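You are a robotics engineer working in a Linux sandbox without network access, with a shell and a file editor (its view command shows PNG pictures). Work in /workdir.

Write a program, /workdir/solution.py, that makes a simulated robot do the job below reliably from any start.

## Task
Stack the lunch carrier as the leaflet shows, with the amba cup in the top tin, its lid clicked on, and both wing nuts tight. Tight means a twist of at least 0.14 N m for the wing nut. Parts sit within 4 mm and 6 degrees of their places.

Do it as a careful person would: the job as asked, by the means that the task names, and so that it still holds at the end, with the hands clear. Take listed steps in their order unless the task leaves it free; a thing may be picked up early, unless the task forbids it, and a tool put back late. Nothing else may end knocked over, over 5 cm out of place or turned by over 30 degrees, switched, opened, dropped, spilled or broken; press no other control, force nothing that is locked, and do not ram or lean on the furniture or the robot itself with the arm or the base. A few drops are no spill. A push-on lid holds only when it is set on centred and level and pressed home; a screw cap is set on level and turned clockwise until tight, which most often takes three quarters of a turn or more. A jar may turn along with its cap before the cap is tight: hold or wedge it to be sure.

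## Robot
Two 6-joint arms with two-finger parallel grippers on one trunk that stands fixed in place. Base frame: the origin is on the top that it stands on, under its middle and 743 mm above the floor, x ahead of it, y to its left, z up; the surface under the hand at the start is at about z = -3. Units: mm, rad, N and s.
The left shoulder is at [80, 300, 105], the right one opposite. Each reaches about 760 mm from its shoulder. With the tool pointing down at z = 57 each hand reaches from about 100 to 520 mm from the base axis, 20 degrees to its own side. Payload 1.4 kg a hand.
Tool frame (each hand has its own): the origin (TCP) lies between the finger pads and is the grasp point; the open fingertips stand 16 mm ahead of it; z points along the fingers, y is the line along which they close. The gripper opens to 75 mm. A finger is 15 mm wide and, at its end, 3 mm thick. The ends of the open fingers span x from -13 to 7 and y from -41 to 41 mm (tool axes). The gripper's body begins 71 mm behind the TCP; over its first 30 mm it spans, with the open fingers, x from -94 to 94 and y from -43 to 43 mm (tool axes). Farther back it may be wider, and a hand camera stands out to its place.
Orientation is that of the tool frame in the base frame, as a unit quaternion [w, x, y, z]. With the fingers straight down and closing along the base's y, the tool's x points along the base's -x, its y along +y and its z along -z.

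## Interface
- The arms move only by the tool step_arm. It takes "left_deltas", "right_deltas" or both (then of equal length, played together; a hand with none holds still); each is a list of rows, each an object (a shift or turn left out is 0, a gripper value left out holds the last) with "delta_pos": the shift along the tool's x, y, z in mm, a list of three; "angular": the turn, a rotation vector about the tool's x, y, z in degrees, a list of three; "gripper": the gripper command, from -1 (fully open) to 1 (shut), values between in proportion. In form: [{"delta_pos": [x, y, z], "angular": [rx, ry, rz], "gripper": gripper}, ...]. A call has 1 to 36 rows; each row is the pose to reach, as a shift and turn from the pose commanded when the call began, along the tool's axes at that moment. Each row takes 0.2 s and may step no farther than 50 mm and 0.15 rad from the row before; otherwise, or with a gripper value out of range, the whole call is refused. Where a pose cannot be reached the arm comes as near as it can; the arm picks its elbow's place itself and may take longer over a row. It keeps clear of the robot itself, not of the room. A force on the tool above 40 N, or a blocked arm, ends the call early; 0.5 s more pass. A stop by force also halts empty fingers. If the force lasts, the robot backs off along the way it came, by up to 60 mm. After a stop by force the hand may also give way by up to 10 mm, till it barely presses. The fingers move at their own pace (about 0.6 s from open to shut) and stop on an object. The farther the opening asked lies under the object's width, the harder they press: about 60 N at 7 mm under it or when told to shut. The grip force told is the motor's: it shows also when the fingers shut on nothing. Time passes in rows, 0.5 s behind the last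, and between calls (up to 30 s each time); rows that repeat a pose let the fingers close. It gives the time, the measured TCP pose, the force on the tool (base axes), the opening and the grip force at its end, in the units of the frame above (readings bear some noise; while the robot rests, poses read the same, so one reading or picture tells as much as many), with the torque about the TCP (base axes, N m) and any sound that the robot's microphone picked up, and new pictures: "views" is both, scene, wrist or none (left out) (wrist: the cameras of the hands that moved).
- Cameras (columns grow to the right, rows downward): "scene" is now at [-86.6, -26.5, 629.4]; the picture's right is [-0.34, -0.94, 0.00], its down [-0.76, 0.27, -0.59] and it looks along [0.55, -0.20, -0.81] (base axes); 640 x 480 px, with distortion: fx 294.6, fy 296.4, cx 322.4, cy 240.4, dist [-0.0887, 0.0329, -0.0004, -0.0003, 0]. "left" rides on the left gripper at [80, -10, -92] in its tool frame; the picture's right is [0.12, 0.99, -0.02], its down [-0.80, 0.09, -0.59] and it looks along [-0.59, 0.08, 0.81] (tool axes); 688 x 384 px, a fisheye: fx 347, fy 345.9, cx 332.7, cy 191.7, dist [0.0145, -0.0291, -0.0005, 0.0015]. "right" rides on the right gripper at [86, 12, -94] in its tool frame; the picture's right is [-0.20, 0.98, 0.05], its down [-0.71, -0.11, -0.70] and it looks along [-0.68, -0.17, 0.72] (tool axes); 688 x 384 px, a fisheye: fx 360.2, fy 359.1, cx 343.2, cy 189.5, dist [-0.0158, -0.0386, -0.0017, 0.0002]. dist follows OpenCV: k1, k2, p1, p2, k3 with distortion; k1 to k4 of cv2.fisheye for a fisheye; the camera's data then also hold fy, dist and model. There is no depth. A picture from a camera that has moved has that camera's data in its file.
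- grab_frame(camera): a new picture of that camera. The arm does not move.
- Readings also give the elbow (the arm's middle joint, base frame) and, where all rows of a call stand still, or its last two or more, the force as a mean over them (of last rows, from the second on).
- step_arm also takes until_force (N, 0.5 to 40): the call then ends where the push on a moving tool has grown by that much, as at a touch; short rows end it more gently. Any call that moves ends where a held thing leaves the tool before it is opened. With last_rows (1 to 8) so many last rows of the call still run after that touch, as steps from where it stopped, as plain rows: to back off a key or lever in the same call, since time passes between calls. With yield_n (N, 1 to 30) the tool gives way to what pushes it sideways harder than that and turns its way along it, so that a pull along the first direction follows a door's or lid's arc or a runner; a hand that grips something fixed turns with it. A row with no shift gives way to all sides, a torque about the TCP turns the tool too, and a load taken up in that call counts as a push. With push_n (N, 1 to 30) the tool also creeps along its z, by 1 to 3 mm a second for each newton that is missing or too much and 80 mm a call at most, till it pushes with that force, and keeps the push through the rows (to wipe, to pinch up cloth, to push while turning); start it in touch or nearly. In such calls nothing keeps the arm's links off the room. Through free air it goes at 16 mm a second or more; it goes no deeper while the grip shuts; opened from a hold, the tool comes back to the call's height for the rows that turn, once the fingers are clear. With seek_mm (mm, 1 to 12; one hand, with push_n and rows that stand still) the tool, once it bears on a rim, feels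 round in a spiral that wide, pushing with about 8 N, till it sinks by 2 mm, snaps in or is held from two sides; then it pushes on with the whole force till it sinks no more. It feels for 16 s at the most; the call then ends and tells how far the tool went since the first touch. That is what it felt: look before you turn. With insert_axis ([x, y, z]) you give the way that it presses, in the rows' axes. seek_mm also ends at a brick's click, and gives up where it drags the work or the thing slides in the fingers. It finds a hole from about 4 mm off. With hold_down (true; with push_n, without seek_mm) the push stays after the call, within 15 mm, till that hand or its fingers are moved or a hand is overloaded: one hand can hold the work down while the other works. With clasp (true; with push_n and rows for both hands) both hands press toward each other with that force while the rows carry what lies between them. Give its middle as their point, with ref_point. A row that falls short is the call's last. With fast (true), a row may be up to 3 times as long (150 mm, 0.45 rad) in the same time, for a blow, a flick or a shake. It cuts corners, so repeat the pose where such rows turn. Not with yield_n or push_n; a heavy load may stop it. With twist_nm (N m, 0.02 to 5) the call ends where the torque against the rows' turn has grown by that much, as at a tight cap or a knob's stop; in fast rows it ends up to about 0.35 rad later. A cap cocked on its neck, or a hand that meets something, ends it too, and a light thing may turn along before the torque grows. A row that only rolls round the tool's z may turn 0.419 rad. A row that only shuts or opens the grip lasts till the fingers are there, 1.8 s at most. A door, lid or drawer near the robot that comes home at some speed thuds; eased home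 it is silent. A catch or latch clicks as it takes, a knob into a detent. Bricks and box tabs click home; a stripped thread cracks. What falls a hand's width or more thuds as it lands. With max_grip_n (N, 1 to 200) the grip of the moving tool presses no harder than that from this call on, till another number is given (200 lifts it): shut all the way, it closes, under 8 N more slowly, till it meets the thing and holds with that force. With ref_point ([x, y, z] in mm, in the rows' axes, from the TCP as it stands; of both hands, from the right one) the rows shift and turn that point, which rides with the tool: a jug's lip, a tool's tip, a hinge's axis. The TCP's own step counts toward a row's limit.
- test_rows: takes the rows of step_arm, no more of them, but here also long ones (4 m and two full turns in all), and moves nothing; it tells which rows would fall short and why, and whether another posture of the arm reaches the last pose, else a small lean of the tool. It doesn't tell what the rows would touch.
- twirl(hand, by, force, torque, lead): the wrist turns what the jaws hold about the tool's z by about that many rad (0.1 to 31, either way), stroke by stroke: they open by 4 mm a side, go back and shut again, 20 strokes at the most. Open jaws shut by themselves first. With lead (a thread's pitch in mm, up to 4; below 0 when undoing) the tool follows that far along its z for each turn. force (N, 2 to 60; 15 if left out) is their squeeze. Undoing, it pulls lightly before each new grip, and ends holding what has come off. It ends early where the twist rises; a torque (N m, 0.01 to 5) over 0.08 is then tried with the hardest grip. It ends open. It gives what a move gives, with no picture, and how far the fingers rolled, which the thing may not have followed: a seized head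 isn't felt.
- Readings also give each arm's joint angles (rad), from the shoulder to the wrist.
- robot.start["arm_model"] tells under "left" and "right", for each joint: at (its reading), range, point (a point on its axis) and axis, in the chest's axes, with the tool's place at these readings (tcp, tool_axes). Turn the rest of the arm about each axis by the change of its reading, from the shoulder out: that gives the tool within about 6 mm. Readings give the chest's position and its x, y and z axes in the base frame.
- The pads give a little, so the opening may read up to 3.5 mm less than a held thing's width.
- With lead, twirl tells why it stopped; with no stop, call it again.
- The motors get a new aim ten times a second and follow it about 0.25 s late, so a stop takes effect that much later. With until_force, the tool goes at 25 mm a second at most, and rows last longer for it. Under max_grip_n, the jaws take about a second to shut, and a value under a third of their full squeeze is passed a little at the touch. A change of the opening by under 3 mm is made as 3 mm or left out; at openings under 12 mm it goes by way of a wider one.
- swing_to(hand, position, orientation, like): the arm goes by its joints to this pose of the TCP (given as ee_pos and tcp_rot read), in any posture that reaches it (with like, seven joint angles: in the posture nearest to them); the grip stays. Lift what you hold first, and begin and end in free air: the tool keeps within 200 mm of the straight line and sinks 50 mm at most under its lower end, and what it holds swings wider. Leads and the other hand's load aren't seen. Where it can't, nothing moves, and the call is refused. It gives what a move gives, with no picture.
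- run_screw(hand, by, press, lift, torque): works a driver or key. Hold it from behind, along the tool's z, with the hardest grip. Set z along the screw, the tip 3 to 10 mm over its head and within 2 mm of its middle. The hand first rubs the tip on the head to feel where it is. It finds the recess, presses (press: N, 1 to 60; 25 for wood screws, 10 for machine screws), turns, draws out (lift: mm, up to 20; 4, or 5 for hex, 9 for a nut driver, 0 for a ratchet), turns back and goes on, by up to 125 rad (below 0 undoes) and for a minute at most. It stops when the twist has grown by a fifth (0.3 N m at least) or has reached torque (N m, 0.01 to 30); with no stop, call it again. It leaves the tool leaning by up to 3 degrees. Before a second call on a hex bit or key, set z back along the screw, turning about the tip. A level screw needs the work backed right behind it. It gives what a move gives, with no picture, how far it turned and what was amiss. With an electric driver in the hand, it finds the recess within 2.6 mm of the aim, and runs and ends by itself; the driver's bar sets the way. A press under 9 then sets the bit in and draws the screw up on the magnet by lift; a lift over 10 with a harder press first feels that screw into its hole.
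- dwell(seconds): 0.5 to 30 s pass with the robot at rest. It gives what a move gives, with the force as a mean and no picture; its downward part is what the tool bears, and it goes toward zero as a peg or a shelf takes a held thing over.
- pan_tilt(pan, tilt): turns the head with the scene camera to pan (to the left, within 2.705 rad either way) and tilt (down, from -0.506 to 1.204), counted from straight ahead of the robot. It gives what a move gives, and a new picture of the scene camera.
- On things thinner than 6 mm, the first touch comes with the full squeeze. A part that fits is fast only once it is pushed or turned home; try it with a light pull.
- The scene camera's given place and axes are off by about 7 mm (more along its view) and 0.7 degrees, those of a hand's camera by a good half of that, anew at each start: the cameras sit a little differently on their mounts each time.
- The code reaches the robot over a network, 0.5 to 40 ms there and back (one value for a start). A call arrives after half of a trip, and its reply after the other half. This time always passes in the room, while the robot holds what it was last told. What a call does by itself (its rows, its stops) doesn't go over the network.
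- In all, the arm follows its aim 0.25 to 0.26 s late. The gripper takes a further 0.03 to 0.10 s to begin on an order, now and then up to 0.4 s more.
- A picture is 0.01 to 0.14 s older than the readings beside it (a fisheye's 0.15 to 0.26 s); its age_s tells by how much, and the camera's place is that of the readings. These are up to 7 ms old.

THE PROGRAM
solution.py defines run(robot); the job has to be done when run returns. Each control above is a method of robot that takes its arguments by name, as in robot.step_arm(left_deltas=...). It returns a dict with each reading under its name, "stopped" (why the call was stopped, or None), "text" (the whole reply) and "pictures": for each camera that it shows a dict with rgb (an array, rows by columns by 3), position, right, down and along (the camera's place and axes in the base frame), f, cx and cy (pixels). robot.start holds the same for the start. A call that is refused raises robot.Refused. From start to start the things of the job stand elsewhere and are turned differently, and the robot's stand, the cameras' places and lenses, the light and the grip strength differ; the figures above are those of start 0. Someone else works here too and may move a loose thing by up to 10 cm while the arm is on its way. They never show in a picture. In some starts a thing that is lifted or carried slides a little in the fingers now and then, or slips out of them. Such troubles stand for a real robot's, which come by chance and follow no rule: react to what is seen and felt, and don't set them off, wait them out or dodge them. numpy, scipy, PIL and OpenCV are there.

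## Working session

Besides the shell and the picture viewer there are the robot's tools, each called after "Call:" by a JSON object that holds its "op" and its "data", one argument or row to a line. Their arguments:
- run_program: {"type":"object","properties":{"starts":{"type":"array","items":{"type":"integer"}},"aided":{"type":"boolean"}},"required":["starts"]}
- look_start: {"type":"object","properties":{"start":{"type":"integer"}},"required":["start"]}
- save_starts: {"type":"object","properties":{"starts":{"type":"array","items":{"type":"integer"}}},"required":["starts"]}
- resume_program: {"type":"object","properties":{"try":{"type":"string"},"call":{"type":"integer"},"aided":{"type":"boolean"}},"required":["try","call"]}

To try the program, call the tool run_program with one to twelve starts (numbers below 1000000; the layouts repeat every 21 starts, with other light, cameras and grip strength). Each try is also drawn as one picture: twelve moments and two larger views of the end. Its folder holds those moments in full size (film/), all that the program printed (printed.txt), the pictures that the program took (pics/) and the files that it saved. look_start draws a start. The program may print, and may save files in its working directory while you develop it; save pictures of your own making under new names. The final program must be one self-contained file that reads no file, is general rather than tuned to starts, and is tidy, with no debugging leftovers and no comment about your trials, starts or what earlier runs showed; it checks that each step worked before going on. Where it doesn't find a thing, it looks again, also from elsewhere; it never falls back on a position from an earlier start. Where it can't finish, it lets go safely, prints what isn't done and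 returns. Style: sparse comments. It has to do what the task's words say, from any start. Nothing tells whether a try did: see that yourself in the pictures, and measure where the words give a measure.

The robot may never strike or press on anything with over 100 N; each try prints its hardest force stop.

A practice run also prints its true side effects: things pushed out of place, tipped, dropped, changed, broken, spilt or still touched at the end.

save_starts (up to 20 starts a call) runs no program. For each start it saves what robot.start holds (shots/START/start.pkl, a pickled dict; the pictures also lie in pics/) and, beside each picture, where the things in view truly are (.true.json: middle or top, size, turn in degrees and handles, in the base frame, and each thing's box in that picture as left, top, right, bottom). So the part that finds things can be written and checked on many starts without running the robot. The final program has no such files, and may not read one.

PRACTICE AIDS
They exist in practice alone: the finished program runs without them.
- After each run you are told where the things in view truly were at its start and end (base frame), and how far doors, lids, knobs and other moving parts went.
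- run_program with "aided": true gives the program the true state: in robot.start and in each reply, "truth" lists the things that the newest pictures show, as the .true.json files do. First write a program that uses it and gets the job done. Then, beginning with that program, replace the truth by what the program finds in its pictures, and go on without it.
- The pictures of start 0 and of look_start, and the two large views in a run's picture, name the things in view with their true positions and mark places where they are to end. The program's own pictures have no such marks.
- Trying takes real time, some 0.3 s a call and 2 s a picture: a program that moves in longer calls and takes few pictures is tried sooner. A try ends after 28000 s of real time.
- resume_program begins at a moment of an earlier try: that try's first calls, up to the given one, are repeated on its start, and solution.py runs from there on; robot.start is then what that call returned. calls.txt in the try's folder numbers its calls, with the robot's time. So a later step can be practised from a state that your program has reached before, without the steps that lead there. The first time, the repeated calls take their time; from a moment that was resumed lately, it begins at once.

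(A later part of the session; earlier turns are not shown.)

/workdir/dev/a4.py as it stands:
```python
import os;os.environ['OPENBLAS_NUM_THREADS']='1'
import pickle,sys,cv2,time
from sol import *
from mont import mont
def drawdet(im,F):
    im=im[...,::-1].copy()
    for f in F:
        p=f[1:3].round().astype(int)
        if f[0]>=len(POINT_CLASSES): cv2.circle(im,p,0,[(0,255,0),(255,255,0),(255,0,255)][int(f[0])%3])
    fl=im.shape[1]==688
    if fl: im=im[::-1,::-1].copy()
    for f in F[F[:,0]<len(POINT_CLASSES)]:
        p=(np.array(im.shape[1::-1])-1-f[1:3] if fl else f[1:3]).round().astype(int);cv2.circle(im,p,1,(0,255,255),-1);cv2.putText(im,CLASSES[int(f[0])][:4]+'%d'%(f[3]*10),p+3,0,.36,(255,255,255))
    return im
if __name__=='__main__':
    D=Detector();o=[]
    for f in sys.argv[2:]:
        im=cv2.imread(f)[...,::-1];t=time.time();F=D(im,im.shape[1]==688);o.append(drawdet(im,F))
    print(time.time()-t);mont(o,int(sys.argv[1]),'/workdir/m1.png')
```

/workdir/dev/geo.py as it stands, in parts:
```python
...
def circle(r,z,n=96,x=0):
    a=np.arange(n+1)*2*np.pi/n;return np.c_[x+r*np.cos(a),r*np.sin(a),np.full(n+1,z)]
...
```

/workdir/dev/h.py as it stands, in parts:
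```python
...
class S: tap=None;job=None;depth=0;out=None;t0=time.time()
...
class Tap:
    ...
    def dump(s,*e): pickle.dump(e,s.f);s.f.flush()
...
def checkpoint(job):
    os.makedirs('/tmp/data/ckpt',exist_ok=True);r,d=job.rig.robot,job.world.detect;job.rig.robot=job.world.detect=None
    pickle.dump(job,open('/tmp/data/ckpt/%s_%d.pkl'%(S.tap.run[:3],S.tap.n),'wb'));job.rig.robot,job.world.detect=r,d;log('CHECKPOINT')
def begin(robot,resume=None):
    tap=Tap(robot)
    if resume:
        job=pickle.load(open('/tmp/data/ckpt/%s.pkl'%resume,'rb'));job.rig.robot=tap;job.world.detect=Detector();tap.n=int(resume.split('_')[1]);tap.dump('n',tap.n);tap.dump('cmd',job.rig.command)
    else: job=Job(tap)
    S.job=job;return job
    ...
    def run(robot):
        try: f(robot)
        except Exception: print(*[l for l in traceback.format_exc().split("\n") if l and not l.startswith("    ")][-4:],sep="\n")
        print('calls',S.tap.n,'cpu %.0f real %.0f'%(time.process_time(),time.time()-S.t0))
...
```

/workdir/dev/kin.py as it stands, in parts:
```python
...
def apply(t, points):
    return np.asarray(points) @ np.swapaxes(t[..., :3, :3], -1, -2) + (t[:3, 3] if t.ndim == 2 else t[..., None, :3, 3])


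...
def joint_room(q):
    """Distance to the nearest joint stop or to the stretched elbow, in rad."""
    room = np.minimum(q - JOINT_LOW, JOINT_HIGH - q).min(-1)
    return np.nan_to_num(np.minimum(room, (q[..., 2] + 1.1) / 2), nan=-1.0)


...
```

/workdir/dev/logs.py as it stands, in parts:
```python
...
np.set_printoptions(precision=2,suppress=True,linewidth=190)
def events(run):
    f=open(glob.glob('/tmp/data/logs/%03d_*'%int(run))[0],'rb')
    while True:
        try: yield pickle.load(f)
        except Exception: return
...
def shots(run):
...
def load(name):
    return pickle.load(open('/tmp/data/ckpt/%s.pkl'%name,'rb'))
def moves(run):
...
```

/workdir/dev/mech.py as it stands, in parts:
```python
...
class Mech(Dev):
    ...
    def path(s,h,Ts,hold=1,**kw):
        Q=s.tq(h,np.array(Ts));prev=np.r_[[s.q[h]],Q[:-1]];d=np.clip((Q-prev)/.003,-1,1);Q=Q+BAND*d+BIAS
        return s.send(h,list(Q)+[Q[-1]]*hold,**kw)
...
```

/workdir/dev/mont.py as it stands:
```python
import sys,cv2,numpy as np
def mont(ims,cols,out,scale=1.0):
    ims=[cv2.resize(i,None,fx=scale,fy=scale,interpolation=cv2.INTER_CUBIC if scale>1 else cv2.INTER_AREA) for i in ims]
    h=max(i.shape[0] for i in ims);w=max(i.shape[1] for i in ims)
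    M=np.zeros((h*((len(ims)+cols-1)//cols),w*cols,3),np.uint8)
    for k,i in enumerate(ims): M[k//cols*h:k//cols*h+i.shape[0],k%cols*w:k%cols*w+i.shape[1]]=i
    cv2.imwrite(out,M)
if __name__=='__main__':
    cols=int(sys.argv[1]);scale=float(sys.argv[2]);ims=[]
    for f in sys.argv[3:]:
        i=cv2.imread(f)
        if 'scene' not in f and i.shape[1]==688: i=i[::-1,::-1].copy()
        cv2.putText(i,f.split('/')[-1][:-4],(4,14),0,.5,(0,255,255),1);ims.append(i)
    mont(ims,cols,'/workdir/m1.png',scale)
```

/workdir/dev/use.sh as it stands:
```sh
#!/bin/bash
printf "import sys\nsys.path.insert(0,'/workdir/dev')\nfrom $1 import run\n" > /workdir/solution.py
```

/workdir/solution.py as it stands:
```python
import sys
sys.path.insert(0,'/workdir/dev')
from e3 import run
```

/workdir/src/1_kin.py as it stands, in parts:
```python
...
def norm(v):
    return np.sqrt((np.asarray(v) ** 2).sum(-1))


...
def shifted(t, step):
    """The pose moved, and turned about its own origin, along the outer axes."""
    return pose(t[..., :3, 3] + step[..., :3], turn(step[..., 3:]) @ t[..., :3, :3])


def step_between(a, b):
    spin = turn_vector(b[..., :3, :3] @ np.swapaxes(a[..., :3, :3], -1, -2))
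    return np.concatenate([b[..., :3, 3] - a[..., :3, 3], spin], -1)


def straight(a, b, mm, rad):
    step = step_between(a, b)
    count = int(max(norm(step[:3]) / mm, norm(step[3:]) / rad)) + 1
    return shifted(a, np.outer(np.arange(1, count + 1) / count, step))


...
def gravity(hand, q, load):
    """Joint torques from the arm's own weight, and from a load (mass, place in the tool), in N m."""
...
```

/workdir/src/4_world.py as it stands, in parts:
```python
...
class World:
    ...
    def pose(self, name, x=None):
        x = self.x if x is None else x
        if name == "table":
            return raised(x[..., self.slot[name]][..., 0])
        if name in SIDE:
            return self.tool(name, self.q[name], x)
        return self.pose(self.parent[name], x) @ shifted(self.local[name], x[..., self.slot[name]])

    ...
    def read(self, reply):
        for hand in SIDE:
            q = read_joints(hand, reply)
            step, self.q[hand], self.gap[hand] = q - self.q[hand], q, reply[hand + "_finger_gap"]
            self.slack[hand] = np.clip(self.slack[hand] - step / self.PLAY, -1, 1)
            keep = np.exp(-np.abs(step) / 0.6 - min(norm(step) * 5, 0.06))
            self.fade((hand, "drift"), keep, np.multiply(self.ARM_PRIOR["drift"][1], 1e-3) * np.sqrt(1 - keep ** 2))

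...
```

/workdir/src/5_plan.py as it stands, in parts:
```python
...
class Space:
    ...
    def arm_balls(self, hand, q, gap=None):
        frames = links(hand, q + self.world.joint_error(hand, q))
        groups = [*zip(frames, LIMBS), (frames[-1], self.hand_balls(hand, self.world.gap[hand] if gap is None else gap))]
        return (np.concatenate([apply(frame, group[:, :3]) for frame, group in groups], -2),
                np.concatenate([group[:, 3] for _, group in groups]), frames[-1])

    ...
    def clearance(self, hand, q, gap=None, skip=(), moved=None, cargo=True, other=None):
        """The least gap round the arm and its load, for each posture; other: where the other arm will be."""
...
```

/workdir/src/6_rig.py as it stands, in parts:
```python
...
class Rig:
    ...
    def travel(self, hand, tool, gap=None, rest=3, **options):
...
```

Call:
{"op": "run_program", "data": {
  "starts": [21,42,4],
  "aided": true
}}

```text
start 21: the program ran to its end; ended at 52 s after 34 calls; force stops 0; side effects: none; picture: runs/017_start21/film.png
truly, at the start (base frame, mm): carrier frame middle [389.0, -166.0, 101.0], turned -27.0 degrees; red stew tin middle [453.0, 50.0, 19.0], turned -103.0 degrees; green dolma tin middle [294.0, 18.0, 19.0], turned -83.0 degrees; blue rice tin middle [502.0, 197.0, 19.0], turned 94.0 degrees; cream salad tin middle [173.0, 193.0, 19.0], turned -84.0 degrees; amba cup middle [149.0, -530.0, 10.0], turned -32.0 degrees; steel carrier lid middle [401.0, -368.0, 11.0], turned 169.0 degrees; carrier handle middle [221.0, -268.0, 21.0], turned -104.0 degrees; yellow cup lid middle [210.0, -634.0, 2.0], turned -6.0 degrees; wing nut middle [268.0, -481.0, 3.0], turned 62.0 degrees; wing nut middle [320.0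, -497.0, 3.0], turned -64.0 degrees; peg block middle [418.0, -512.0, 18.0], turned -112.0 degrees; lunch carrier leaflet middle [637.0, -207.0, 132.0], turned -85.0 degrees
truly, at the end (base frame, mm): carrier frame middle [184.0, -79.0, 101.0], turned -90.0 degrees; red stew tin middle [453.0, 50.0, 19.0], turned -103.0 degrees; green dolma tin middle [294.0, 18.0, 19.0], turned -83.0 degrees; blue rice tin middle [502.0, 197.0, 19.0], turned 94.0 degrees; cream salad tin middle [173.0, 193.0, 19.0], turned -84.0 degrees; steel carrier lid middle [401.0, -368.0, 11.0], turned 169.0 degrees; carrier handle middle [221.0, -268.0, 21.0], turned -104.0 degrees; wing nut middle [268.0, -481.0, 3.0], turned 62.0 degrees; wing nut middle [320.0, -497.0, 3.0], turned -64.0 degrees; peg block middle [418.0, -512.0, 18.0], turned -112.0 degrees
  File "/workdir/dev/sol.py", line 1125, in back_off
  File "/workdir/dev/h.py", line 55, in g
  File "/workdir/dev/sol.py", line 917, in slide
sol.Trouble: out of reach
calls 34 cpu 6 real 56

start 42: the program ran to its end; ended at 38 s after 27 calls; force stops 0; side effects: tiffin frame is still touched; picture: runs/017_start42/film.png
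truly, at the start (base frame, mm): carrier frame middle [389.0, -166.0, 101.0], turned -27.0 degrees; red stew tin middle [453.0, 50.0, 19.0], turned -103.0 degrees; green dolma tin middle [294.0, 18.0, 19.0], turned -83.0 degrees; blue rice tin middle [502.0, 197.0, 19.0], turned 94.0 degrees; cream salad tin middle [173.0, 193.0, 19.0], turned -84.0 degrees; amba cup middle [149.0, -530.0, 10.0], turned -32.0 degrees; steel carrier lid middle [401.0, -368.0, 11.0], turned 169.0 degrees; carrier handle middle [221.0, -268.0, 21.0], turned -104.0 degrees; yellow cup lid middle [210.0, -634.0, 2.0], turned -6.0 degrees; wing nut middle [268.0, -481.0, 3.0], turned 62.0 degrees; wing nut middle [320.0, -497.0, 3.0], turned -64.0 degrees; peg block middle [418.0, -512.0, 18.0], turned -112.0 degrees; lunch carrier leaflet middle [637.0, -207.0, 132.0], turned -85.0 degrees
truly, at the end (base frame, mm): carrier frame middle [388.0, -167.0, 149.0], turned -27.0 degrees; red stew tin middle [453.0, 50.0, 19.0], turned -103.0 degrees; green dolma tin middle [294.0, 18.0, 19.0], turned -83.0 degrees; blue rice tin middle [502.0, 197.0, 19.0], turned 94.0 degrees; cream salad tin middle [173.0, 193.0, 19.0], turned -84.0 degrees; amba cup middle [149.0, -530.0, 10.0], turned -32.0 degrees; steel carrier lid middle [401.0, -368.0, 11.0], turned 169.0 degrees; carrier handle middle [221.0, -268.0, 21.0], turned -104.0 degrees; yellow cup lid middle [210.0, -634.0, 2.0], turned -6.0 degrees; lunch carrier leaflet middle [637.0, -207.0, 132.0], turned -85.0 degrees; peg block middle [418.0, -512.0, 18.0], turned -112.0 degrees
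  File "/workdir/dev/sol.py", line 1151, in shift
  File "/workdir/dev/h.py", line 55, in g
  File "/workdir/dev/sol.py", line 1087, in pick
sol.Trouble: the frame is not in the hand
calls 27 cpu 3 real 36

start 4: the program ran to its end; ended at 307 s after 306 calls; force stops 0; side effects: none; picture: runs/017_start4/film.png
truly, at the start (base frame, mm): carrier frame middle [243.0, 218.0, 98.0], turned -26.0 degrees; red stew tin middle [672.0, 532.0, 14.0], turned -119.0 degrees; green dolma tin middle [520.0, 343.0, 14.0], turned 128.0 degrees; blue rice tin middle [170.0, -13.0, 14.0], turned -148.0 degrees; cream salad tin middle [413.0, -9.0, 14.0], turned -107.0 degrees; amba cup middle [87.0, -165.0, 5.0], turned -62.0 degrees; steel carrier lid middle [401.0, 709.0, 6.0], turned 1.0 degrees; carrier handle middle [337.0, 514.0, 16.0], turned 99.0 degrees; yellow cup lid middle [284.0, -120.0, -4.0], turned -102.0 degrees; wing nut middle [334.0, -278.0, -2.0], turned 161.0 degrees; wing nut middle [255.0, -240.0, -2.0], turned 175.0 degrees; peg block middle [449.0, -218.0, 13.0], turned -151.0 degrees
truly, at the end (base frame, mm): carrier frame middle [323.0, 89.0, 98.0], turned -78.0 degrees; blue rice tin middle [323.0, 90.0, 100.0], turned -78.0 degrees; cream salad tin middle [323.0, 89.0, 141.0], turned -77.0 degrees; amba cup middle [87.0, -165.0, 5.0], turned -62.0 degrees; steel carrier lid middle [401.0, 709.0, 6.0], turned 1.0 degrees; carrier handle middle [337.0, 514.0, 16.0], turned 99.0 degrees; wing nut middle [334.0, -278.0, -2.0], turned 161.0 degrees; wing nut middle [255.0, -240.0, -2.0], turned 175.0 degrees; myrtle sprig middle [134.0, -801.0, 101.0], turned -104.0 degrees; peg block middle [449.0, -218.0, 13.0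], turned -151.0 degrees; red candle middle [-12.0, -767.0, 47.0], turned -104.0 degrees; myrtle sprig middle [113.0, -884.0, 101.0], turned -104.0 degrees
red [([317.0, 100.0, 20.0], 91.0, 0)] [([316.0, 101.0, 98.0], -88.0, 0)]
green [([323.0, 88.0, 60.0], 103.0, 0)] [([323.0, 89.0, 98.0], -78.0, 0)]
blue [([323.0, 90.0, 100.0], -78.0, 0)] [([323.0, 89.0, 98.0], -78.0, 0)]
cream [([323.0, 89.0, 141.0], -77.0, 0)] [([323.0, 89.0, 98.0], -78.0, 0)]
  File "/workdir/dev/sol.py", line 918, in slide
  File "/workdir/dev/sol.py", line 899, in follow
  File "/workdir/dev/sol.py", line 887, in send
sol.Trouble: the left arm fell short
calls 306 cpu 37 real 422
```

```bash
cd /workdir/dev; python3 - <<'E'
p='logs.py';s=open(p).read()
s=s.replace("glob.glob('/tmp/data/logs/%03d_*'%int(run))[0]","path(run)").replace("def events(run):","""def path(run):
    a=str(run).split('.');return sorted(glob.glob('/tmp/data/logs/%03d_start%s.pkl'%(int(a[0]),a[1] if len(a)>1 else '*')))[0]
def events(run):""")
open(p,'w').write(s)
p='h.py';s=open(p).read()
s=s.replace("'/tmp/data/ckpt/%s_%d.pkl'%(S.tap.run[:3],S.tap.n)","'/tmp/data/ckpt/%s_%d.pkl'%(S.tap.run.replace('_start','.'),S.tap.n)")
open(p,'w').write(s)
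E
cat > tr.sh <<'E'
#!/bin/bash
# tr.sh run[.start] [from call] [to call]
d=$(ls -d /workdir/runs/* | tail -1); r=${1%%.*}; s=${1#*.}; [ "$s" = "$1" ] && s='*'; [ -n "$1" ] && [ "$1" != - ] && d=$(ls -d /workdir/runs/$(printf %03d $r)_start$s | head -1)
awk -v a=${2:-0} -v b=${3:-99999} '$1>=a && $1<=b' $d/trace.txt | sed -E 's/^ *([0-9]+) +[0-9.]+ /\1/; s/\[ +/[/g; s/([0-9]\.?) +/\1 /g; s/([0-9])\. /\1 /g; s/\.\]/]/g' | cut -c1-${W:-170}
E
for f in /tmp/data/ckpt/017_*; do mv $f ${f/017_/017.4_}; done; ls /tmp/data/ckpt; ./tr.sh 17.4 | grep -vE "see|nudge|slide|->" | head -90; python3 view.py 17.4 3 m 200:300:9
```

```text
014_14.pkl
014_28.pkl
015_94.pkl
016_15.pkl
017.4_107.pkl
017.4_123.pkl
017.4_15.pkl
017.4_177.pkl
017.4_198.pkl
017.4_243.pkl
017.4_257.pkl
017.4_302.pkl
017.4_42.pkl
017.4_58.pkl
0survey
0.sweep
0..gaze -1.15 0.95
1..gaze -0.4 0.95
2..gaze 0.4 0.95
3..gaze 1.15 0.95
4.anchor left
6.anchor right
8.park left
8..travel left T[250 480 230]/-137 rest=1
9.park right
9..travel right T[250 -480 230]/137 rest=1
10.sweep
10..gaze -1.15 0.95
11..gaze -0.4 0.95
12..gaze 0.4 0.95
13..gaze 1.15 0.95
14face [242.8 217.7 -8.1]
14.gaze 0.377 1.01
15CHECKPOINT
15free_places frame (290,0) 200
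15shift frame A(87, 4, 4) A(87,)
15.pick frame right T[-63 -4 83]/-74
15..park left
15..travel right T[184 243 124]/-100 39.4
29..jaws right 0 max_grip_n=200
33.set_down frame right T[317 102 -8]/88
33..best_turn frame right T[317 102 -8]/88 (0,50)
33..travel right T[314 164 125]/-164
38..release frame right table
39...jaws right 35.4
40..back_off frame right
42CHECKPOINT
42take red
42.best_grip red {}
42.pick red left T[8 -52 46]/0
42..park right
42...travel right T[250 -480 230]/137 rest=1
43..travel left T[622 550 88]/-119 24.9
53..jaws left 0 max_grip_n=200
57face [319.2 99.2 -7.7]
57.gaze 0.174 0.987
58CHECKPOINT
58insert red left
58.best_turn red left T[319 99 -2]/-91 (0,89.3,199)
58.travel left T[368 109 242]/96
60.watch left [[320.4 163.1 203.2] [317.8 34.9 203.2]] A(4, 4, 4) (0.25,0.7)
60..travel right T[221 84 259]/131 75
64.align red left fn 0.8
102.release red left frame
103..jaws left 20.9
107CHECKPOINT
107take green
107.best_grip green {}
107.pick green left T[-26 46 49]/34
107..park right
107...travel right T[250 -480 230]/137 rest=1
108..travel left T[500 295 91]/162 24.9
118..jaws left 0 max_grip_n=200
122face [316.1 100.9 -8.1]
122.gaze 0.215 0.995
123CHECKPOINT
123insert green left
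123.best_turn green left T[316 101 39]/-87 (0,68.8,158)
123.travel left T[272 74 246]/125
124.watch left [[313.7 165.1 203.2] [318.4 36.9 203.2]] A(4, 4, 4) (0.25,0.7)
124..travel right T[302 -22 245]/163 75
128.align green left fn 0.8
140.align green left fn 0.8
172.release green left frame
173..jaws left 20.9
177CHECKPOINT
177take blue
177.best_grip blue {}
177.pick blue left T[26 -46 49]/-145
177..park right
177...travel right T[250 -480 230]/137 rest=1
178..travel left T[125 13 91]/66 24.9
193..jaws left 0 max_grip_n=200
197face [322.7 88.9 -8.2]
197.gaze 0.176 0.989
198CHECKPOINT
198insert blue left
198.best_turn blue left T[323 89 80]/-78 (0,48.2,116)
198.travel left T[283 55 246]/136
199.watch left [[335.8 26.2 202.9] [309.6 151.7 202.9]] A(4, 4, 4) (0.25,0.7)
199..travel right T[315 -63 303]/-72 75
203.align blue left fn 0.8
238.release blue left frame
239..jaws left 20.9
```

View /workdir/m1.png

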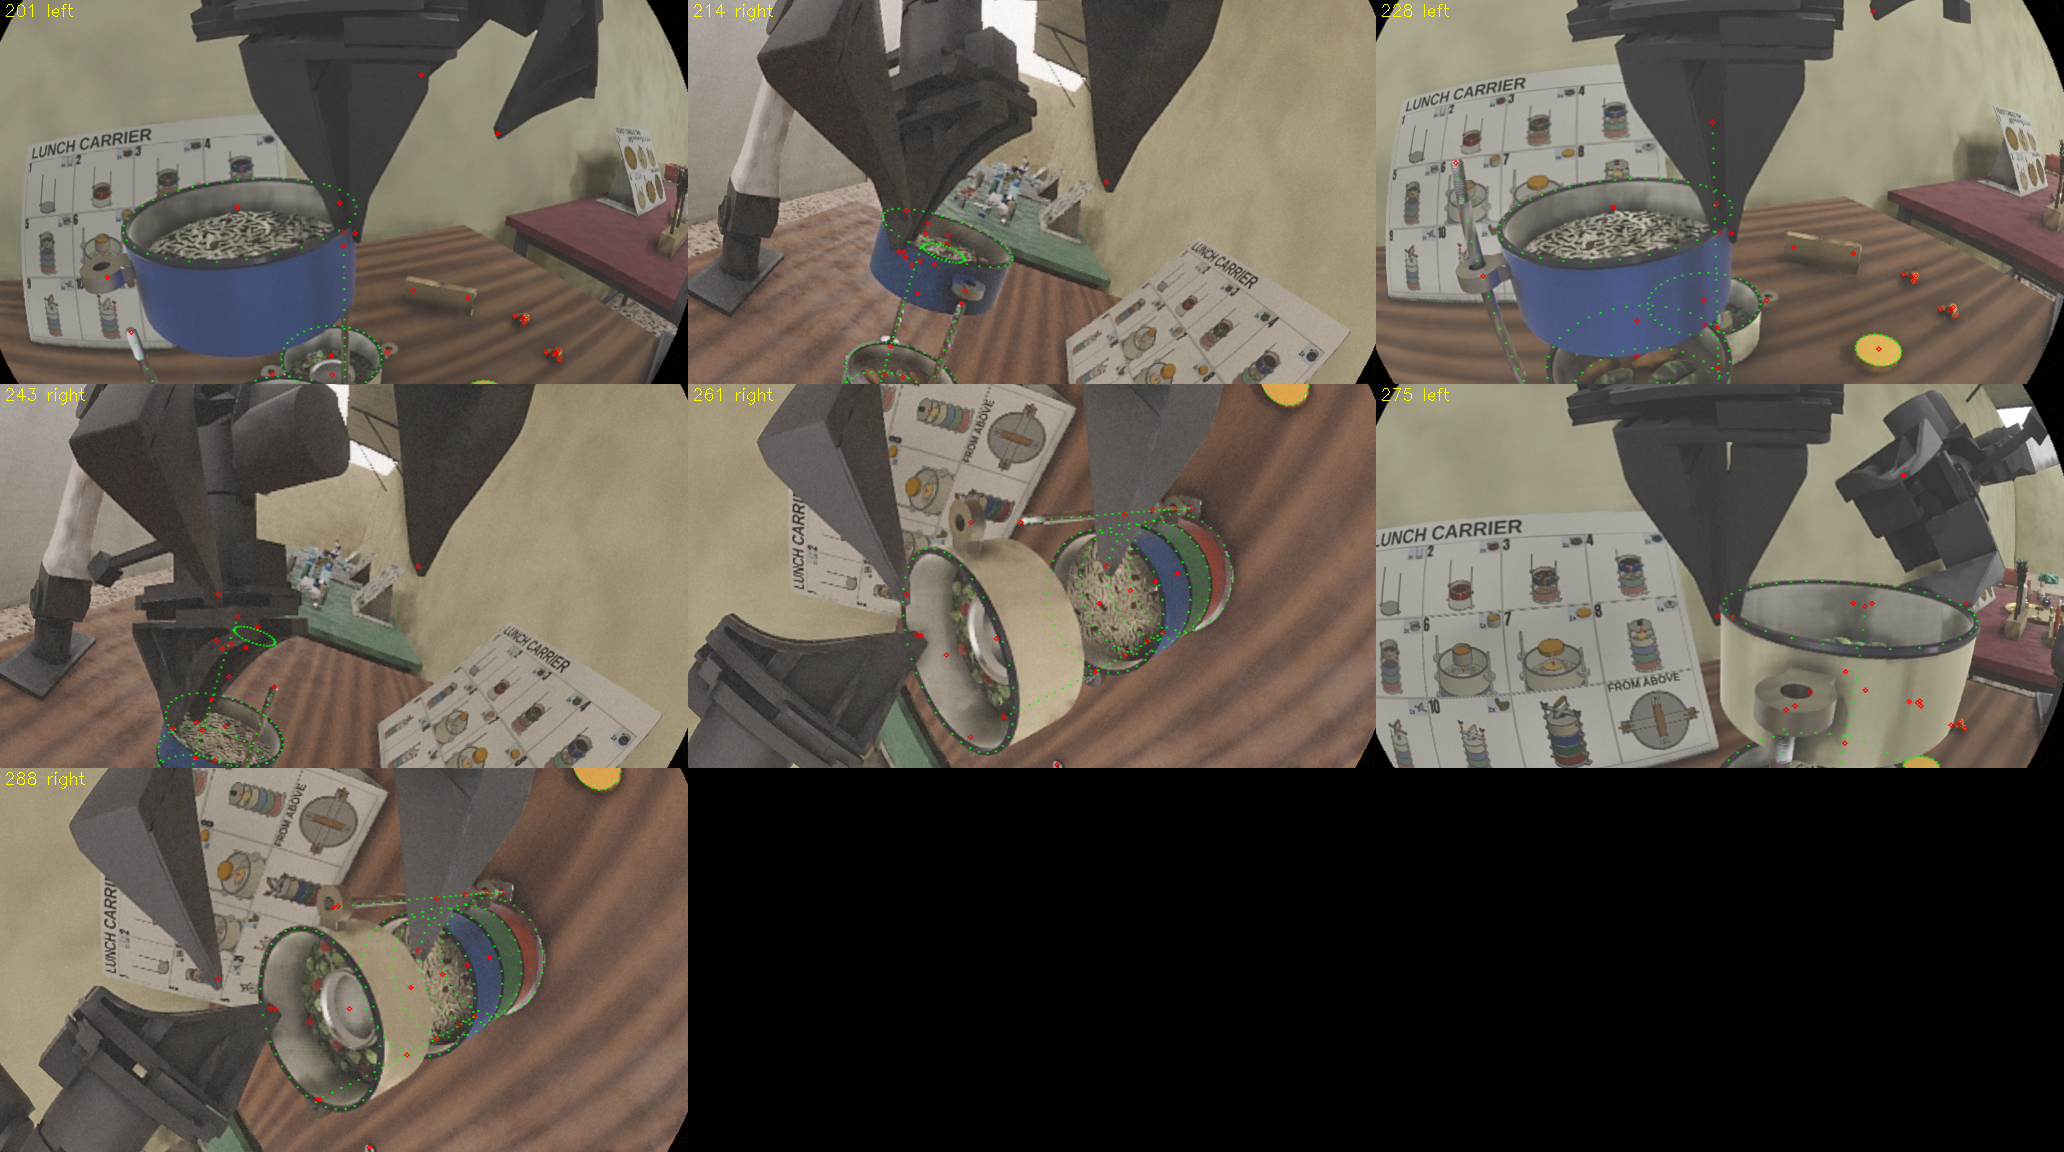

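```bash
cd /workdir/dev; W=330 ./tr.sh 17.4 300; python3 - <<'E'
from logs import *
M=moves('17.4');print(M[-1]['q'],M[-1]['qc'],M[-2]['q'],M[-2]['qc'])
# friction / stiffness regression
S={s['reply']['t']:s for s in shots('17.4')};prev={};way={h:np.zeros(6) for h in SIDE};R=[]
for m in M[:-1]:
    h=m['hand'];s=S.get(m['r']['t'])
    if h in prev and s:
        d=m['q']-prev[h];n=next((n for n,p in s['parent'].items() if p==h),None)
        ld=(PARTS[n].mass,apply(inv(s['poses'][h])@s['poses'][n],20*UP)) if n else (0,UP)
        g,l=gravity(h,m['q'],ld)
        if not n or s['poses'][n][2,3]>172 or 30<s['poses'][n][2,3]<50: R.append((d,m['q']-m['qc'],g,l))
    prev[h]=m['q']
d,e,g,l=map(np.array,zip(*R))
for j in range(6):
  for lo,hi in((.002,.03),(.03,9)):
    k=(np.abs(d[:,j])>lo)&(np.abs(d[:,j])<hi);s=np.sign(d[k,j]);A=np.c_[np.ones(k.sum()),-s,-s*np.abs(g+l)[k,j],l[k,j],g[k,j]]
    x=np.linalg.solve(A.T@A+.02*np.eye(5),A.T@e[k,j]*1e3);print(j,k.sum(),'bias fric fric/Nm load grav',x,'res %.1f'%np.std(A@x-e[k,j]*1e3),'|g| %.1f'%np.abs(g[k,j]).mean())
E
```

```text
301.see left frame:2.9 cream:2.0 secon:2.3 | frame[-0 -0.2 -0.6 0.2] cream[-0.1 -0.1 -0.2 -0 ]
302.see right frame:2.1 red:0.6 green:1.3 cream:2.6 handl:0.2 cap:0.8 | frame[0 -0.2 -0.6 0.2] cream[0.1 -0 -0.1 -0 ]
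302CHECKPOINT
302take cup
302.best_grip cup {}
302 -> (left,T[1 4 29]/75)
302.pick cup left T[1 4 29]/75
302..park right
302...travel right T[250 -480 230]/137 rest=1
303..travel left T[90 -162 71]/41 58.2
305..see left cup:1.0 secon:1.2 | frame[0 -0.2 -0.6 0.2] cup[-0.5 0.1 -0.1 0 ]
305..slide left T[90 -162 43]/35
306...! step_arm  left hand out of reach, approached as far as the arm can: row 2 (row 2: the arm would meet the robot's body; short by 8.0 mm and 0.052 rad)
306...TROUBLE the left arm fell short
[-1.45  0.66 -0.33 -0.53 -0.35 -1.  ] [-1.46  0.69 -0.31 -0.56 -0.38 -1.05] [-1.44  0.65 -0.38 -0.49 -0.35 -0.94] [-1.45  0.68 -0.38 -0.5  -0.36 -0.95]
0 19 bias fric fric/Nm load grav [2.83 3.12 0.   0.   0.  ] res 3.1 |g| 0.0
0 13 bias fric fric/Nm load grav [-0.    3.03  0.    0.    0.  ] res 3.4 |g| 0.0
1 33 bias fric fric/Nm load grav [-0.44 13.41  0.13 12.83 -0.63] res 5.8 |g| 7.8
1 20 bias fric fric/Nm load grav [-0.51 -3.16  2.77  3.96  0.59] res 6.8 |g| 7.6
2 13 bias fric fric/Nm load grav [ 5.98 -4.54  2.81  9.19 -1.78] res 3.6 |g| 5.8
2 40 bias fric fric/Nm load grav [ -4.67 -12.28   4.66   2.84   1.37] res 7.1 |g| 5.9
3 15 bias fric fric/Nm load grav [ 2.18  7.78  7.74 48.25  1.88] res 4.8 |g| 1.0
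3 44 bias fric fric/Nm load grav [ 3.18 14.19  1.38 55.31 -0.65] res 7.3 |g| 0.9
4 41 bias fric fric/Nm load grav [-4.4  10.85  3.11 48.46 11.96] res 5.3 |g| 0.1
4 14 bias fric fric/Nm load grav [ 0.58  8.82 27.2  56.55 -5.35] res 2.9 |g| 0.2
5 43 bias fric fric/Nm load grav [ 0.18  8.27 13.53 28.43  1.46] res 3.1 |g| 0.0
5 12 bias fric fric/Nm load grav [ -1.13  10.93 -18.75  29.39  14.54] res 9.3 |g| 0.0
```

```bash
cd /workdir/dev; cat > e4.py <<'E'
from h import *
import re
@guarded
def run(robot):
    S.oracle=1;job=begin(robot,'017.4_15');w=job.world;rig=job.rig;rng=np.random.default_rng(1);out=[];h='left'
    for home in (pose((200,-60,260),aim(-1.2,.7)),pose((360,330,290),aim(0,.7))):
        rig.travel(h,home);c=rig.command[h];k=0
        while k<220:
            T=pose(rng.uniform((-60,-330,5),(220,120,300)) if home[1,3]<0 else rng.uniform((0,80,5),(300,520,300)),aim(rng.uniform(-3.1,3.1),rng.uniform(-.3,1.2)))
            P=ik(h,straight(c,T,10,.05))
            if joint_room(P).min()<.03: continue
            k+=1;s=step_between(pose(),inv(c)@T);r=robot.test_rows(left_deltas=[dict(delta_pos=s[:3].tolist(),angular=np.degrees(s[3:]).tolist())])
            out.append((c,T,r['text']))
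    pickle.dump((out,w.q,w.mount),open('/tmp/data/probe.pkl','wb'))
E
./use.sh e4
```

```text
(no output)
```

Call:
{"op": "resume_program", "data": {
  "try": "017_start4",
  "call": 15,
  "aided": true
}}

```text
start 4: the program ran to its end; ended at 35 s after 442 calls; force stops 0; side effects: none; picture: runs/018_start4/film.png
truly, at the start (base frame, mm): carrier frame middle [243.0, 218.0, 98.0], turned -26.0 degrees; red stew tin middle [672.0, 532.0, 14.0], turned -119.0 degrees; green dolma tin middle [520.0, 343.0, 14.0], turned 128.0 degrees; blue rice tin middle [170.0, -13.0, 14.0], turned -148.0 degrees; cream salad tin middle [413.0, -9.0, 14.0], turned -107.0 degrees; amba cup middle [87.0, -165.0, 5.0], turned -62.0 degrees; steel carrier lid middle [401.0, 709.0, 6.0], turned 1.0 degrees; carrier handle middle [337.0, 514.0, 16.0], turned 99.0 degrees; yellow cup lid middle [284.0, -120.0, -4.0], turned -102.0 degrees; wing nut middle [334.0, -278.0, -2.0], turned 161.0 degrees; wing nut middle [255.0, -240.0, -2.0], turned 175.0 degrees; peg block middle [449.0, -218.0, 13.0], turned -151.0 degrees
truly, at the end (base frame, mm): carrier frame middle [243.0, 218.0, 98.0], turned -26.0 degrees; red stew tin middle [672.0, 532.0, 14.0], turned -119.0 degrees; green dolma tin middle [520.0, 343.0, 14.0], turned 128.0 degrees; blue rice tin middle [170.0, -13.0, 14.0], turned -148.0 degrees; cream salad tin middle [413.0, -9.0, 14.0], turned -107.0 degrees; amba cup middle [87.0, -165.0, 5.0], turned -62.0 degrees; steel carrier lid middle [401.0, 709.0, 6.0], turned 1.0 degrees; carrier handle middle [337.0, 514.0, 16.0], turned 99.0 degrees; yellow cup lid middle [284.0, -120.0, -4.0], turned -102.0 degrees; wing nut middle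 [334.0, -278.0, -2.0], turned 161.0 degrees; wing nut middle [255.0, -240.0, -2.0], turned 175.0 degrees; myrtle sprig middle [134.0, -801.0, 101.0], turned -104.0 degrees; peg block middle [449.0, -218.0, 13.0], turned -151.0 degrees; lunch carrier leaflet middle [668.0, 152.0, 131.0], turned -108.0 degrees; red candle middle [-12.0, -767.0, 47.0], turned -104.0 degrees; myrtle sprig middle [113.0, -884.0, 101.0], turned -104.0 degrees
calls 17 cpu 1 real 40
```

```bash
cd /workdir/dev; python3 - <<'E'
from logs import *
import re,collections
out,q,m=pickle.load(open('/tmp/data/probe.pkl','rb'))
for k,v in collections.Counter(re.sub(r'[-\d.]+','#',o[2]) for o in out).most_common(12): print(v,k[:400])
E
```

```text
320 every row is in reach
44 left hand would fall short: row # (row #: the arm would meet the robot's body; short by # mm and # rad; no clear posture reaches the last pose from here; it does with the tool turned by [#, #, #] rad about the base axes)
41 left hand would fall short: row # (row #: the arm would meet the robot's body; short by # mm and # rad; no clear posture reaches the last pose from here)
17 left hand would fall short: row # (row #: the arm would meet the robot's body; short by # mm and # rad; another posture of the arm reaches the last pose)
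10 left hand would fall short: row # (row #: the arm would meet the other arm; short by # mm and # rad; no clear posture reaches the last pose from here; it does with the tool turned by [#, #, #] rad about the base axes)
8 left hand would fall short: row # (row #: the arm would meet the other arm; short by # mm and # rad; no clear posture reaches the last pose from here)
```

```bash
cd /workdir/dev; cat > a6.py <<'E'
from logs import *
import re
out,q,m=pickle.load(open('/tmp/data/probe.pkl','rb'));j=load('017.4_15');w=j.world;w.x[:]=0;w.q=q;sp=j.space;sp.board=None;w.parent={};w.x[1]=-200
im=np.zeros((500,1500,3),np.uint8)
rows=[]
for c,T,t in out:
    bad='short' in t;Q=ik('left',T);P,r,_=sp.arm_balls('left',Q)
    cl=sp.clearance('left',Q[None])[0]
    if bad:
        s=step_between(c,T);sh=float(re.search(r'short by ([\d.]+) mm',t)[1]);B=shifted(c,s*(1-sh/norm(s[:3])));QB=ik('left',B);P,r,_=sp.arm_balls('left',QB);cl=sp.clearance('left',QB[None])[0]
        d=norm(P[:,:2]-(-62,0))-r;i=d.argmin();d2=(norm(P[:,:2]-(60,300))-r)[13:];d3=norm(P[:,:2]-(60,-300))-r
        rows.append((round(cl),'arm' if 'other arm' in t else 'body',round(d[i]),int(i),P[i].round(),round(d2.min()),round(d3.min()),QB,round(sh)))
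    else:
        for p,x in zip(P,r):
            if p[2]<120: cv2.circle(im,(int(450-p[1]),int(350-p[0])),int(x),(90,160,90),-1)
            if abs(p[1])<70: cv2.circle(im,(int(1150+p[0]),int(480-p[2])),int(x),(90,160,90),-1)
for r in sorted(rows,key=lambda r:-r[0])[::3]: print(*r)
for p in((60,300),(60,-300),(-62,0),(0,0)): cv2.circle(im,(450-p[1],350-p[0]),4,(0,0,255))
cv2.circle(im,(1150,480),4,(0,0,255));cv2.imwrite('../m1.png',im)
E
python3 a6.py
```

```text
37 body 91 70 [ 44.  -2. 145.] 161 242 [-1.31 -0.24  1.18 -2.05 -0.45 -0.21] 7
31 body 86 69 [ 33.  35. 142.] 116 307 [-1.62 -0.57  1.05 -1.24  0.28  0.29] 72
21 body 72 70 [ 24.  17. 196.] 130 269 [-1.42 -0.56  1.1  -1.63 -0.25 -0.12] 10
17 body 66 12 [ 38.  18. 241.] 178 281 [-1.65 -0.22  0.71 -0.74  0.46  1.07] 19
12 arm 57 98 [ 14. -31. 277.] 308 115 [-1.59  0.26 -0.48 -0.53  0.35  0.35] 60
9 arm 82 10 [ 64. -22. 413.] 308 102 [-1.56  0.21 -0.16 -0.83 -0.49 -0.42] 23
9 body 241 4 [-26. 287. 347.] 71 480 [ 0.15 -0.42  0.92 -0.45 -0.11  0.7 ] 41
8 arm 97 8 [ 81.  -3. 368.] 395 71 [-1.5   0.5  -0.35 -0.84  0.55  0.56] 41
6 arm 55 98 [ 12. -32. 244.] 310 106 [-1.58  0.27 -0.36 -0.59  0.29  0.34] 58
6 body 156 4 [-32. 202. 319.] 61 462 [ 0.82 -0.62  0.84 -0.32 -0.2  -1.23] 99
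5 body 183 12 [126. 112. 234.] 65 381 [-1.23 -0.53  0.88 -0.37  0.09 -0.95] 28
4 body 55 68 [  7. -10. 202.] 184 231 [-1.53 -0.32  0.68 -1.26 -0.18 -0.08] 140
4 body 253 3 [-60. 301. 269.] 64 495 [-0.   -0.71  0.93 -0.4   0.48  1.25] 41
2 body 53 10 [ 35. -16. 364.] 293 168 [-1.65  0.17  0.07 -0.53  0.06 -1.25] 83
1 body 192 98 [ 16. 203. 146.] 56 450 [-0.88 -0.77  0.9  -0.35  0.23  0.82] 66
0 body 46 9 [ 29.  11. 368.] 215 159 [-1.68  0.25 -0.   -0.47  0.08 -0.41] 139
0 arm 84 8 [ 68.   7. 362.] 329 74 [-1.54  0.44 -0.22 -0.85 -0.14 -0.2 ] 154
-1 body 47 67 [ -2. -15. 208.] 199 226 [-1.69 -0.17  0.35 -0.73  0.32  0.49] 137
-2 body 49 69 [  2.  -3. 192.] 134 239 [-1.62 -0.1   0.34 -0.54  0.07  0.07] 165
-3 arm 89 7 [ 71.  24. 365.] 385 75 [-1.53  0.59 -0.5  -0.3  -0.03 -1.37] 64
-6 body 42 70 [ -5. -11. 246.] 271 173 [-1.6   0.21 -0.2  -0.18 -0.14 -1.18] 40
-7 arm 118 8 [101.  18. 319.] 377 53 [-1.43  0.42  0.1  -1.56  0.08  0.05] 41
-9 body 45 76 [-16.  40. 186.] 109 292 [-1.7  -0.34  0.74 -0.8  -0.24 -0.61] 103
-10 body 269 1 [ -0. 311. 191.] 49 507 [-0.19 -0.76  0.91 -0.86 -0.22 -0.23] 101
-14 body 36 98 [ -0.   5. 199.] 252 188 [-1.66 -0.04  0.13 -0.69  0.76  0.75] 35
-15 body 45 98 [-63.  70. 199.] 178 269 [-1.53 -0.17  0.48 -0.44  0.08  1.27] 91
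-15 body 37 98 [ -0.  -9. 183.] 289 116 [-1.57  0.31 -0.12 -0.62  0.19  0.4 ] 58
-16 body 38 12 [  8.  22. 253.] 73 290 [-1.75 -0.22  0.64 -0.59  0.02 -0.06] 25
-17 body 151 70 [ 68. 104. 212.] 9 389 [-1.21 -0.75  0.76 -0.53 -0.08 -0.18] 87
-18 body 33 98 [ -4.  -2. 193.] 283 121 [-1.51  0.39 -0.18 -0.42  0.09  0.54] 99
-19 body 30 98 [ -9.  16. 204.] 262 178 [-1.6   0.01  0.08 -0.62  0.52  0.71] 56
-20 body 38 98 [-47.  61. 148.] 236 191 [-1.64  0.13  0.3  -0.65  0.19  0.69] 9
-20 body 32 98 [-10. -23. 192.] 304 151 [-1.54  0.19 -0.04 -0.56  0.41  0.83] 126
-21 body 36 70 [-24. -33. 133.] 320 134 [-1.7   0.44 -0.07 -0.39 -0.07 -1.45] 7
-21 body 176 70 [ 63. 145. 185.] 29 427 [-0.99 -0.83  0.87 -0.48 -0.29 -0.65] 143
-23 body 34 98 [-17.  40.  92.] 195 255 [-1.61 -0.08  0.59 -0.61  0.68  1.42] 48
-25 body 23 98 [-22.  27. 209.] 255 179 [-1.68 -0.03  0.1  -0.7   0.49  0.58] 80
-26 body 14 69 [-33.  -5. 315.] 157 232 [-1.67 -0.13 -0.02 -0.45 -0.11 -0.18] 77
-31 body 9 70 [-39.   8. 314.] 129 260 [-1.68 -0.25  0.13 -0.48 -0.13 -0.19] 57
-39 body 9 12 [-41.  40. 358.] 178 284 [-1.94 -0.25  0.28 -0.29  0.85  1.23] 7
```

```bash
cd /workdir/dev; cat > a6.py <<'E'
from logs import *
import re
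out,q,m=pickle.load(open('/tmp/data/probe.pkl','rb'));j=load('017.4_15');w=j.world;w.x[:]=0;w.q=q;sp=j.space;sp.board=None;w.parent={};w.x[1]=-200
out.append((0,fk('left',moves('17.4')[-1]['qc']),'short by 8.0 mm RUN'))
good=[];rows=[]
for c,T,t in out:
    bad='short' in t;Q=ik('left',T);P,r,_=sp.arm_balls('left',Q);cl=sp.clearance('left',Q[None])[0]
    d=norm(P[:,:2]-(-62,0))-r;i=d.argmin();own=(norm(P[13:,None]-P[:9])-r[13:,None]-r[:9]).min()
    if bad and cl>-3: rows.append((round(cl),'arm' if 'other arm' in t else 'body',re.search(r'short by ([\d.]+) mm',t)[1],'post',round(d[i]),int(i),P[i].round(),'own',round(own),'cam',P[-1].round(),Q,t[-3:]))
    if not bad: good.append((cl,own,d[i]))
for r in sorted(rows,key=lambda r:-r[0]): print(*r)
print(np.sort(good,0)[:12].T)
E
python3 a6.py
```

```text
33 body 7.0 post 88 70 [ 41.   1. 138.] own 61 cam [95. 93.  6.] [-1.31 -0.21  1.21 -2.12 -0.47 -0.22] re)
30 body 109.0 post 275 4 [ 60. 299. 368.] own 65 cam [ -9. 449. -27.] [ 1.95 -0.08  1.06 -0.96 -1.07 -1.6 ] se)
22 body 143.0 post 78 81 [ 13.  56. 130.] own 56 cam [103. 204.  74.] [-1.66 -0.42  1.   -0.92 -0.31 -0.71] se)
16 body 10.0 post 68 70 [ 19.  23. 188.] own 64 cam [ 64. 124.  60.] [-1.44 -0.58  1.15 -1.69 -0.26 -0.13] re)
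15 body 72.0 post 72 70 [  5.  56. 101.] own 65 cam [-15. 198.  10.] [-1.86 -0.61  1.31 -1.41  0.45  0.46] re)
15 body 21.0 post 69 70 [ 22. -13. 117.] own 44 cam [190. -25. 100.] [-1.5   0.36  0.16 -0.53 -0.35 -1.54] es)
15 body 36.0 post 74 12 [ 15.  78. 221.] own 35 cam [-73. 102. 119.] [-1.77 -0.35  0.79 -0.31  0.35  1.94] se)
10 body 162.0 post 71 70 [-88.  82. 108.] own 61 cam [-89. 238.  40.] [-2.33 -0.44  1.09 -1.09  0.53  0.83] se)
9 body 19.0 post 57 12 [ 28.  23. 224.] own 52 cam [-54. 103.  91.] [-1.68 -0.2   0.76 -0.75  0.47  1.17] es)
4 body 28.0 post 148 12 [ 95.  95. 208.] own 39 cam [172. 269. 161.] [-1.4  -0.44  0.92 -0.42  0.08 -0.96] re)
2 body 185.0 post 127 44 [  8. 109.   8.] own 65 cam [125. 209.   8.] [-1.19 -0.54  1.24 -1.17 -0.77 -0.93] se)
2 body 8.0 post 110 7 [ 94.  -3. 316.] own 45 cam [180. -73.  86.] [-1.46  0.69 -0.31 -0.56 -0.38 -1.05] RUN
-1 body 25.0 post 101 7 [ 85.   3. 329.] own 45 cam [163. -95.  95.] [-1.49  0.67 -0.35 -0.54 -0.51 -1.14] re)
-3 body 18.0 post 144 12 [ 85. 105. 211.] own 37 cam [186. 261. 171.] [-1.45 -0.5   0.93 -0.37  0.13 -1.1 ] es)
-3 body 97.0 post 183 4 [ 30. 212. 344.] own 57 cam [ 64. 377.  71.] [ 1.24 -0.44  1.04 -1.   -0.17 -0.39] se)
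[[-68.81 -47.67 -40.63 -30.91 -25.01 -24.7  -20.9  -17.82 -17.67 -17.55 -12.9   -6.94]
 [-20.05  -1.55   9.17  13.69  16.74  17.09  19.98  20.26  21.11  22.44  23.13  23.65]
 [-27.88 -10.14  10.74  15.31  16.85  19.72  22.48  27.45  29.27  38.22  39.93  40.07]]
```

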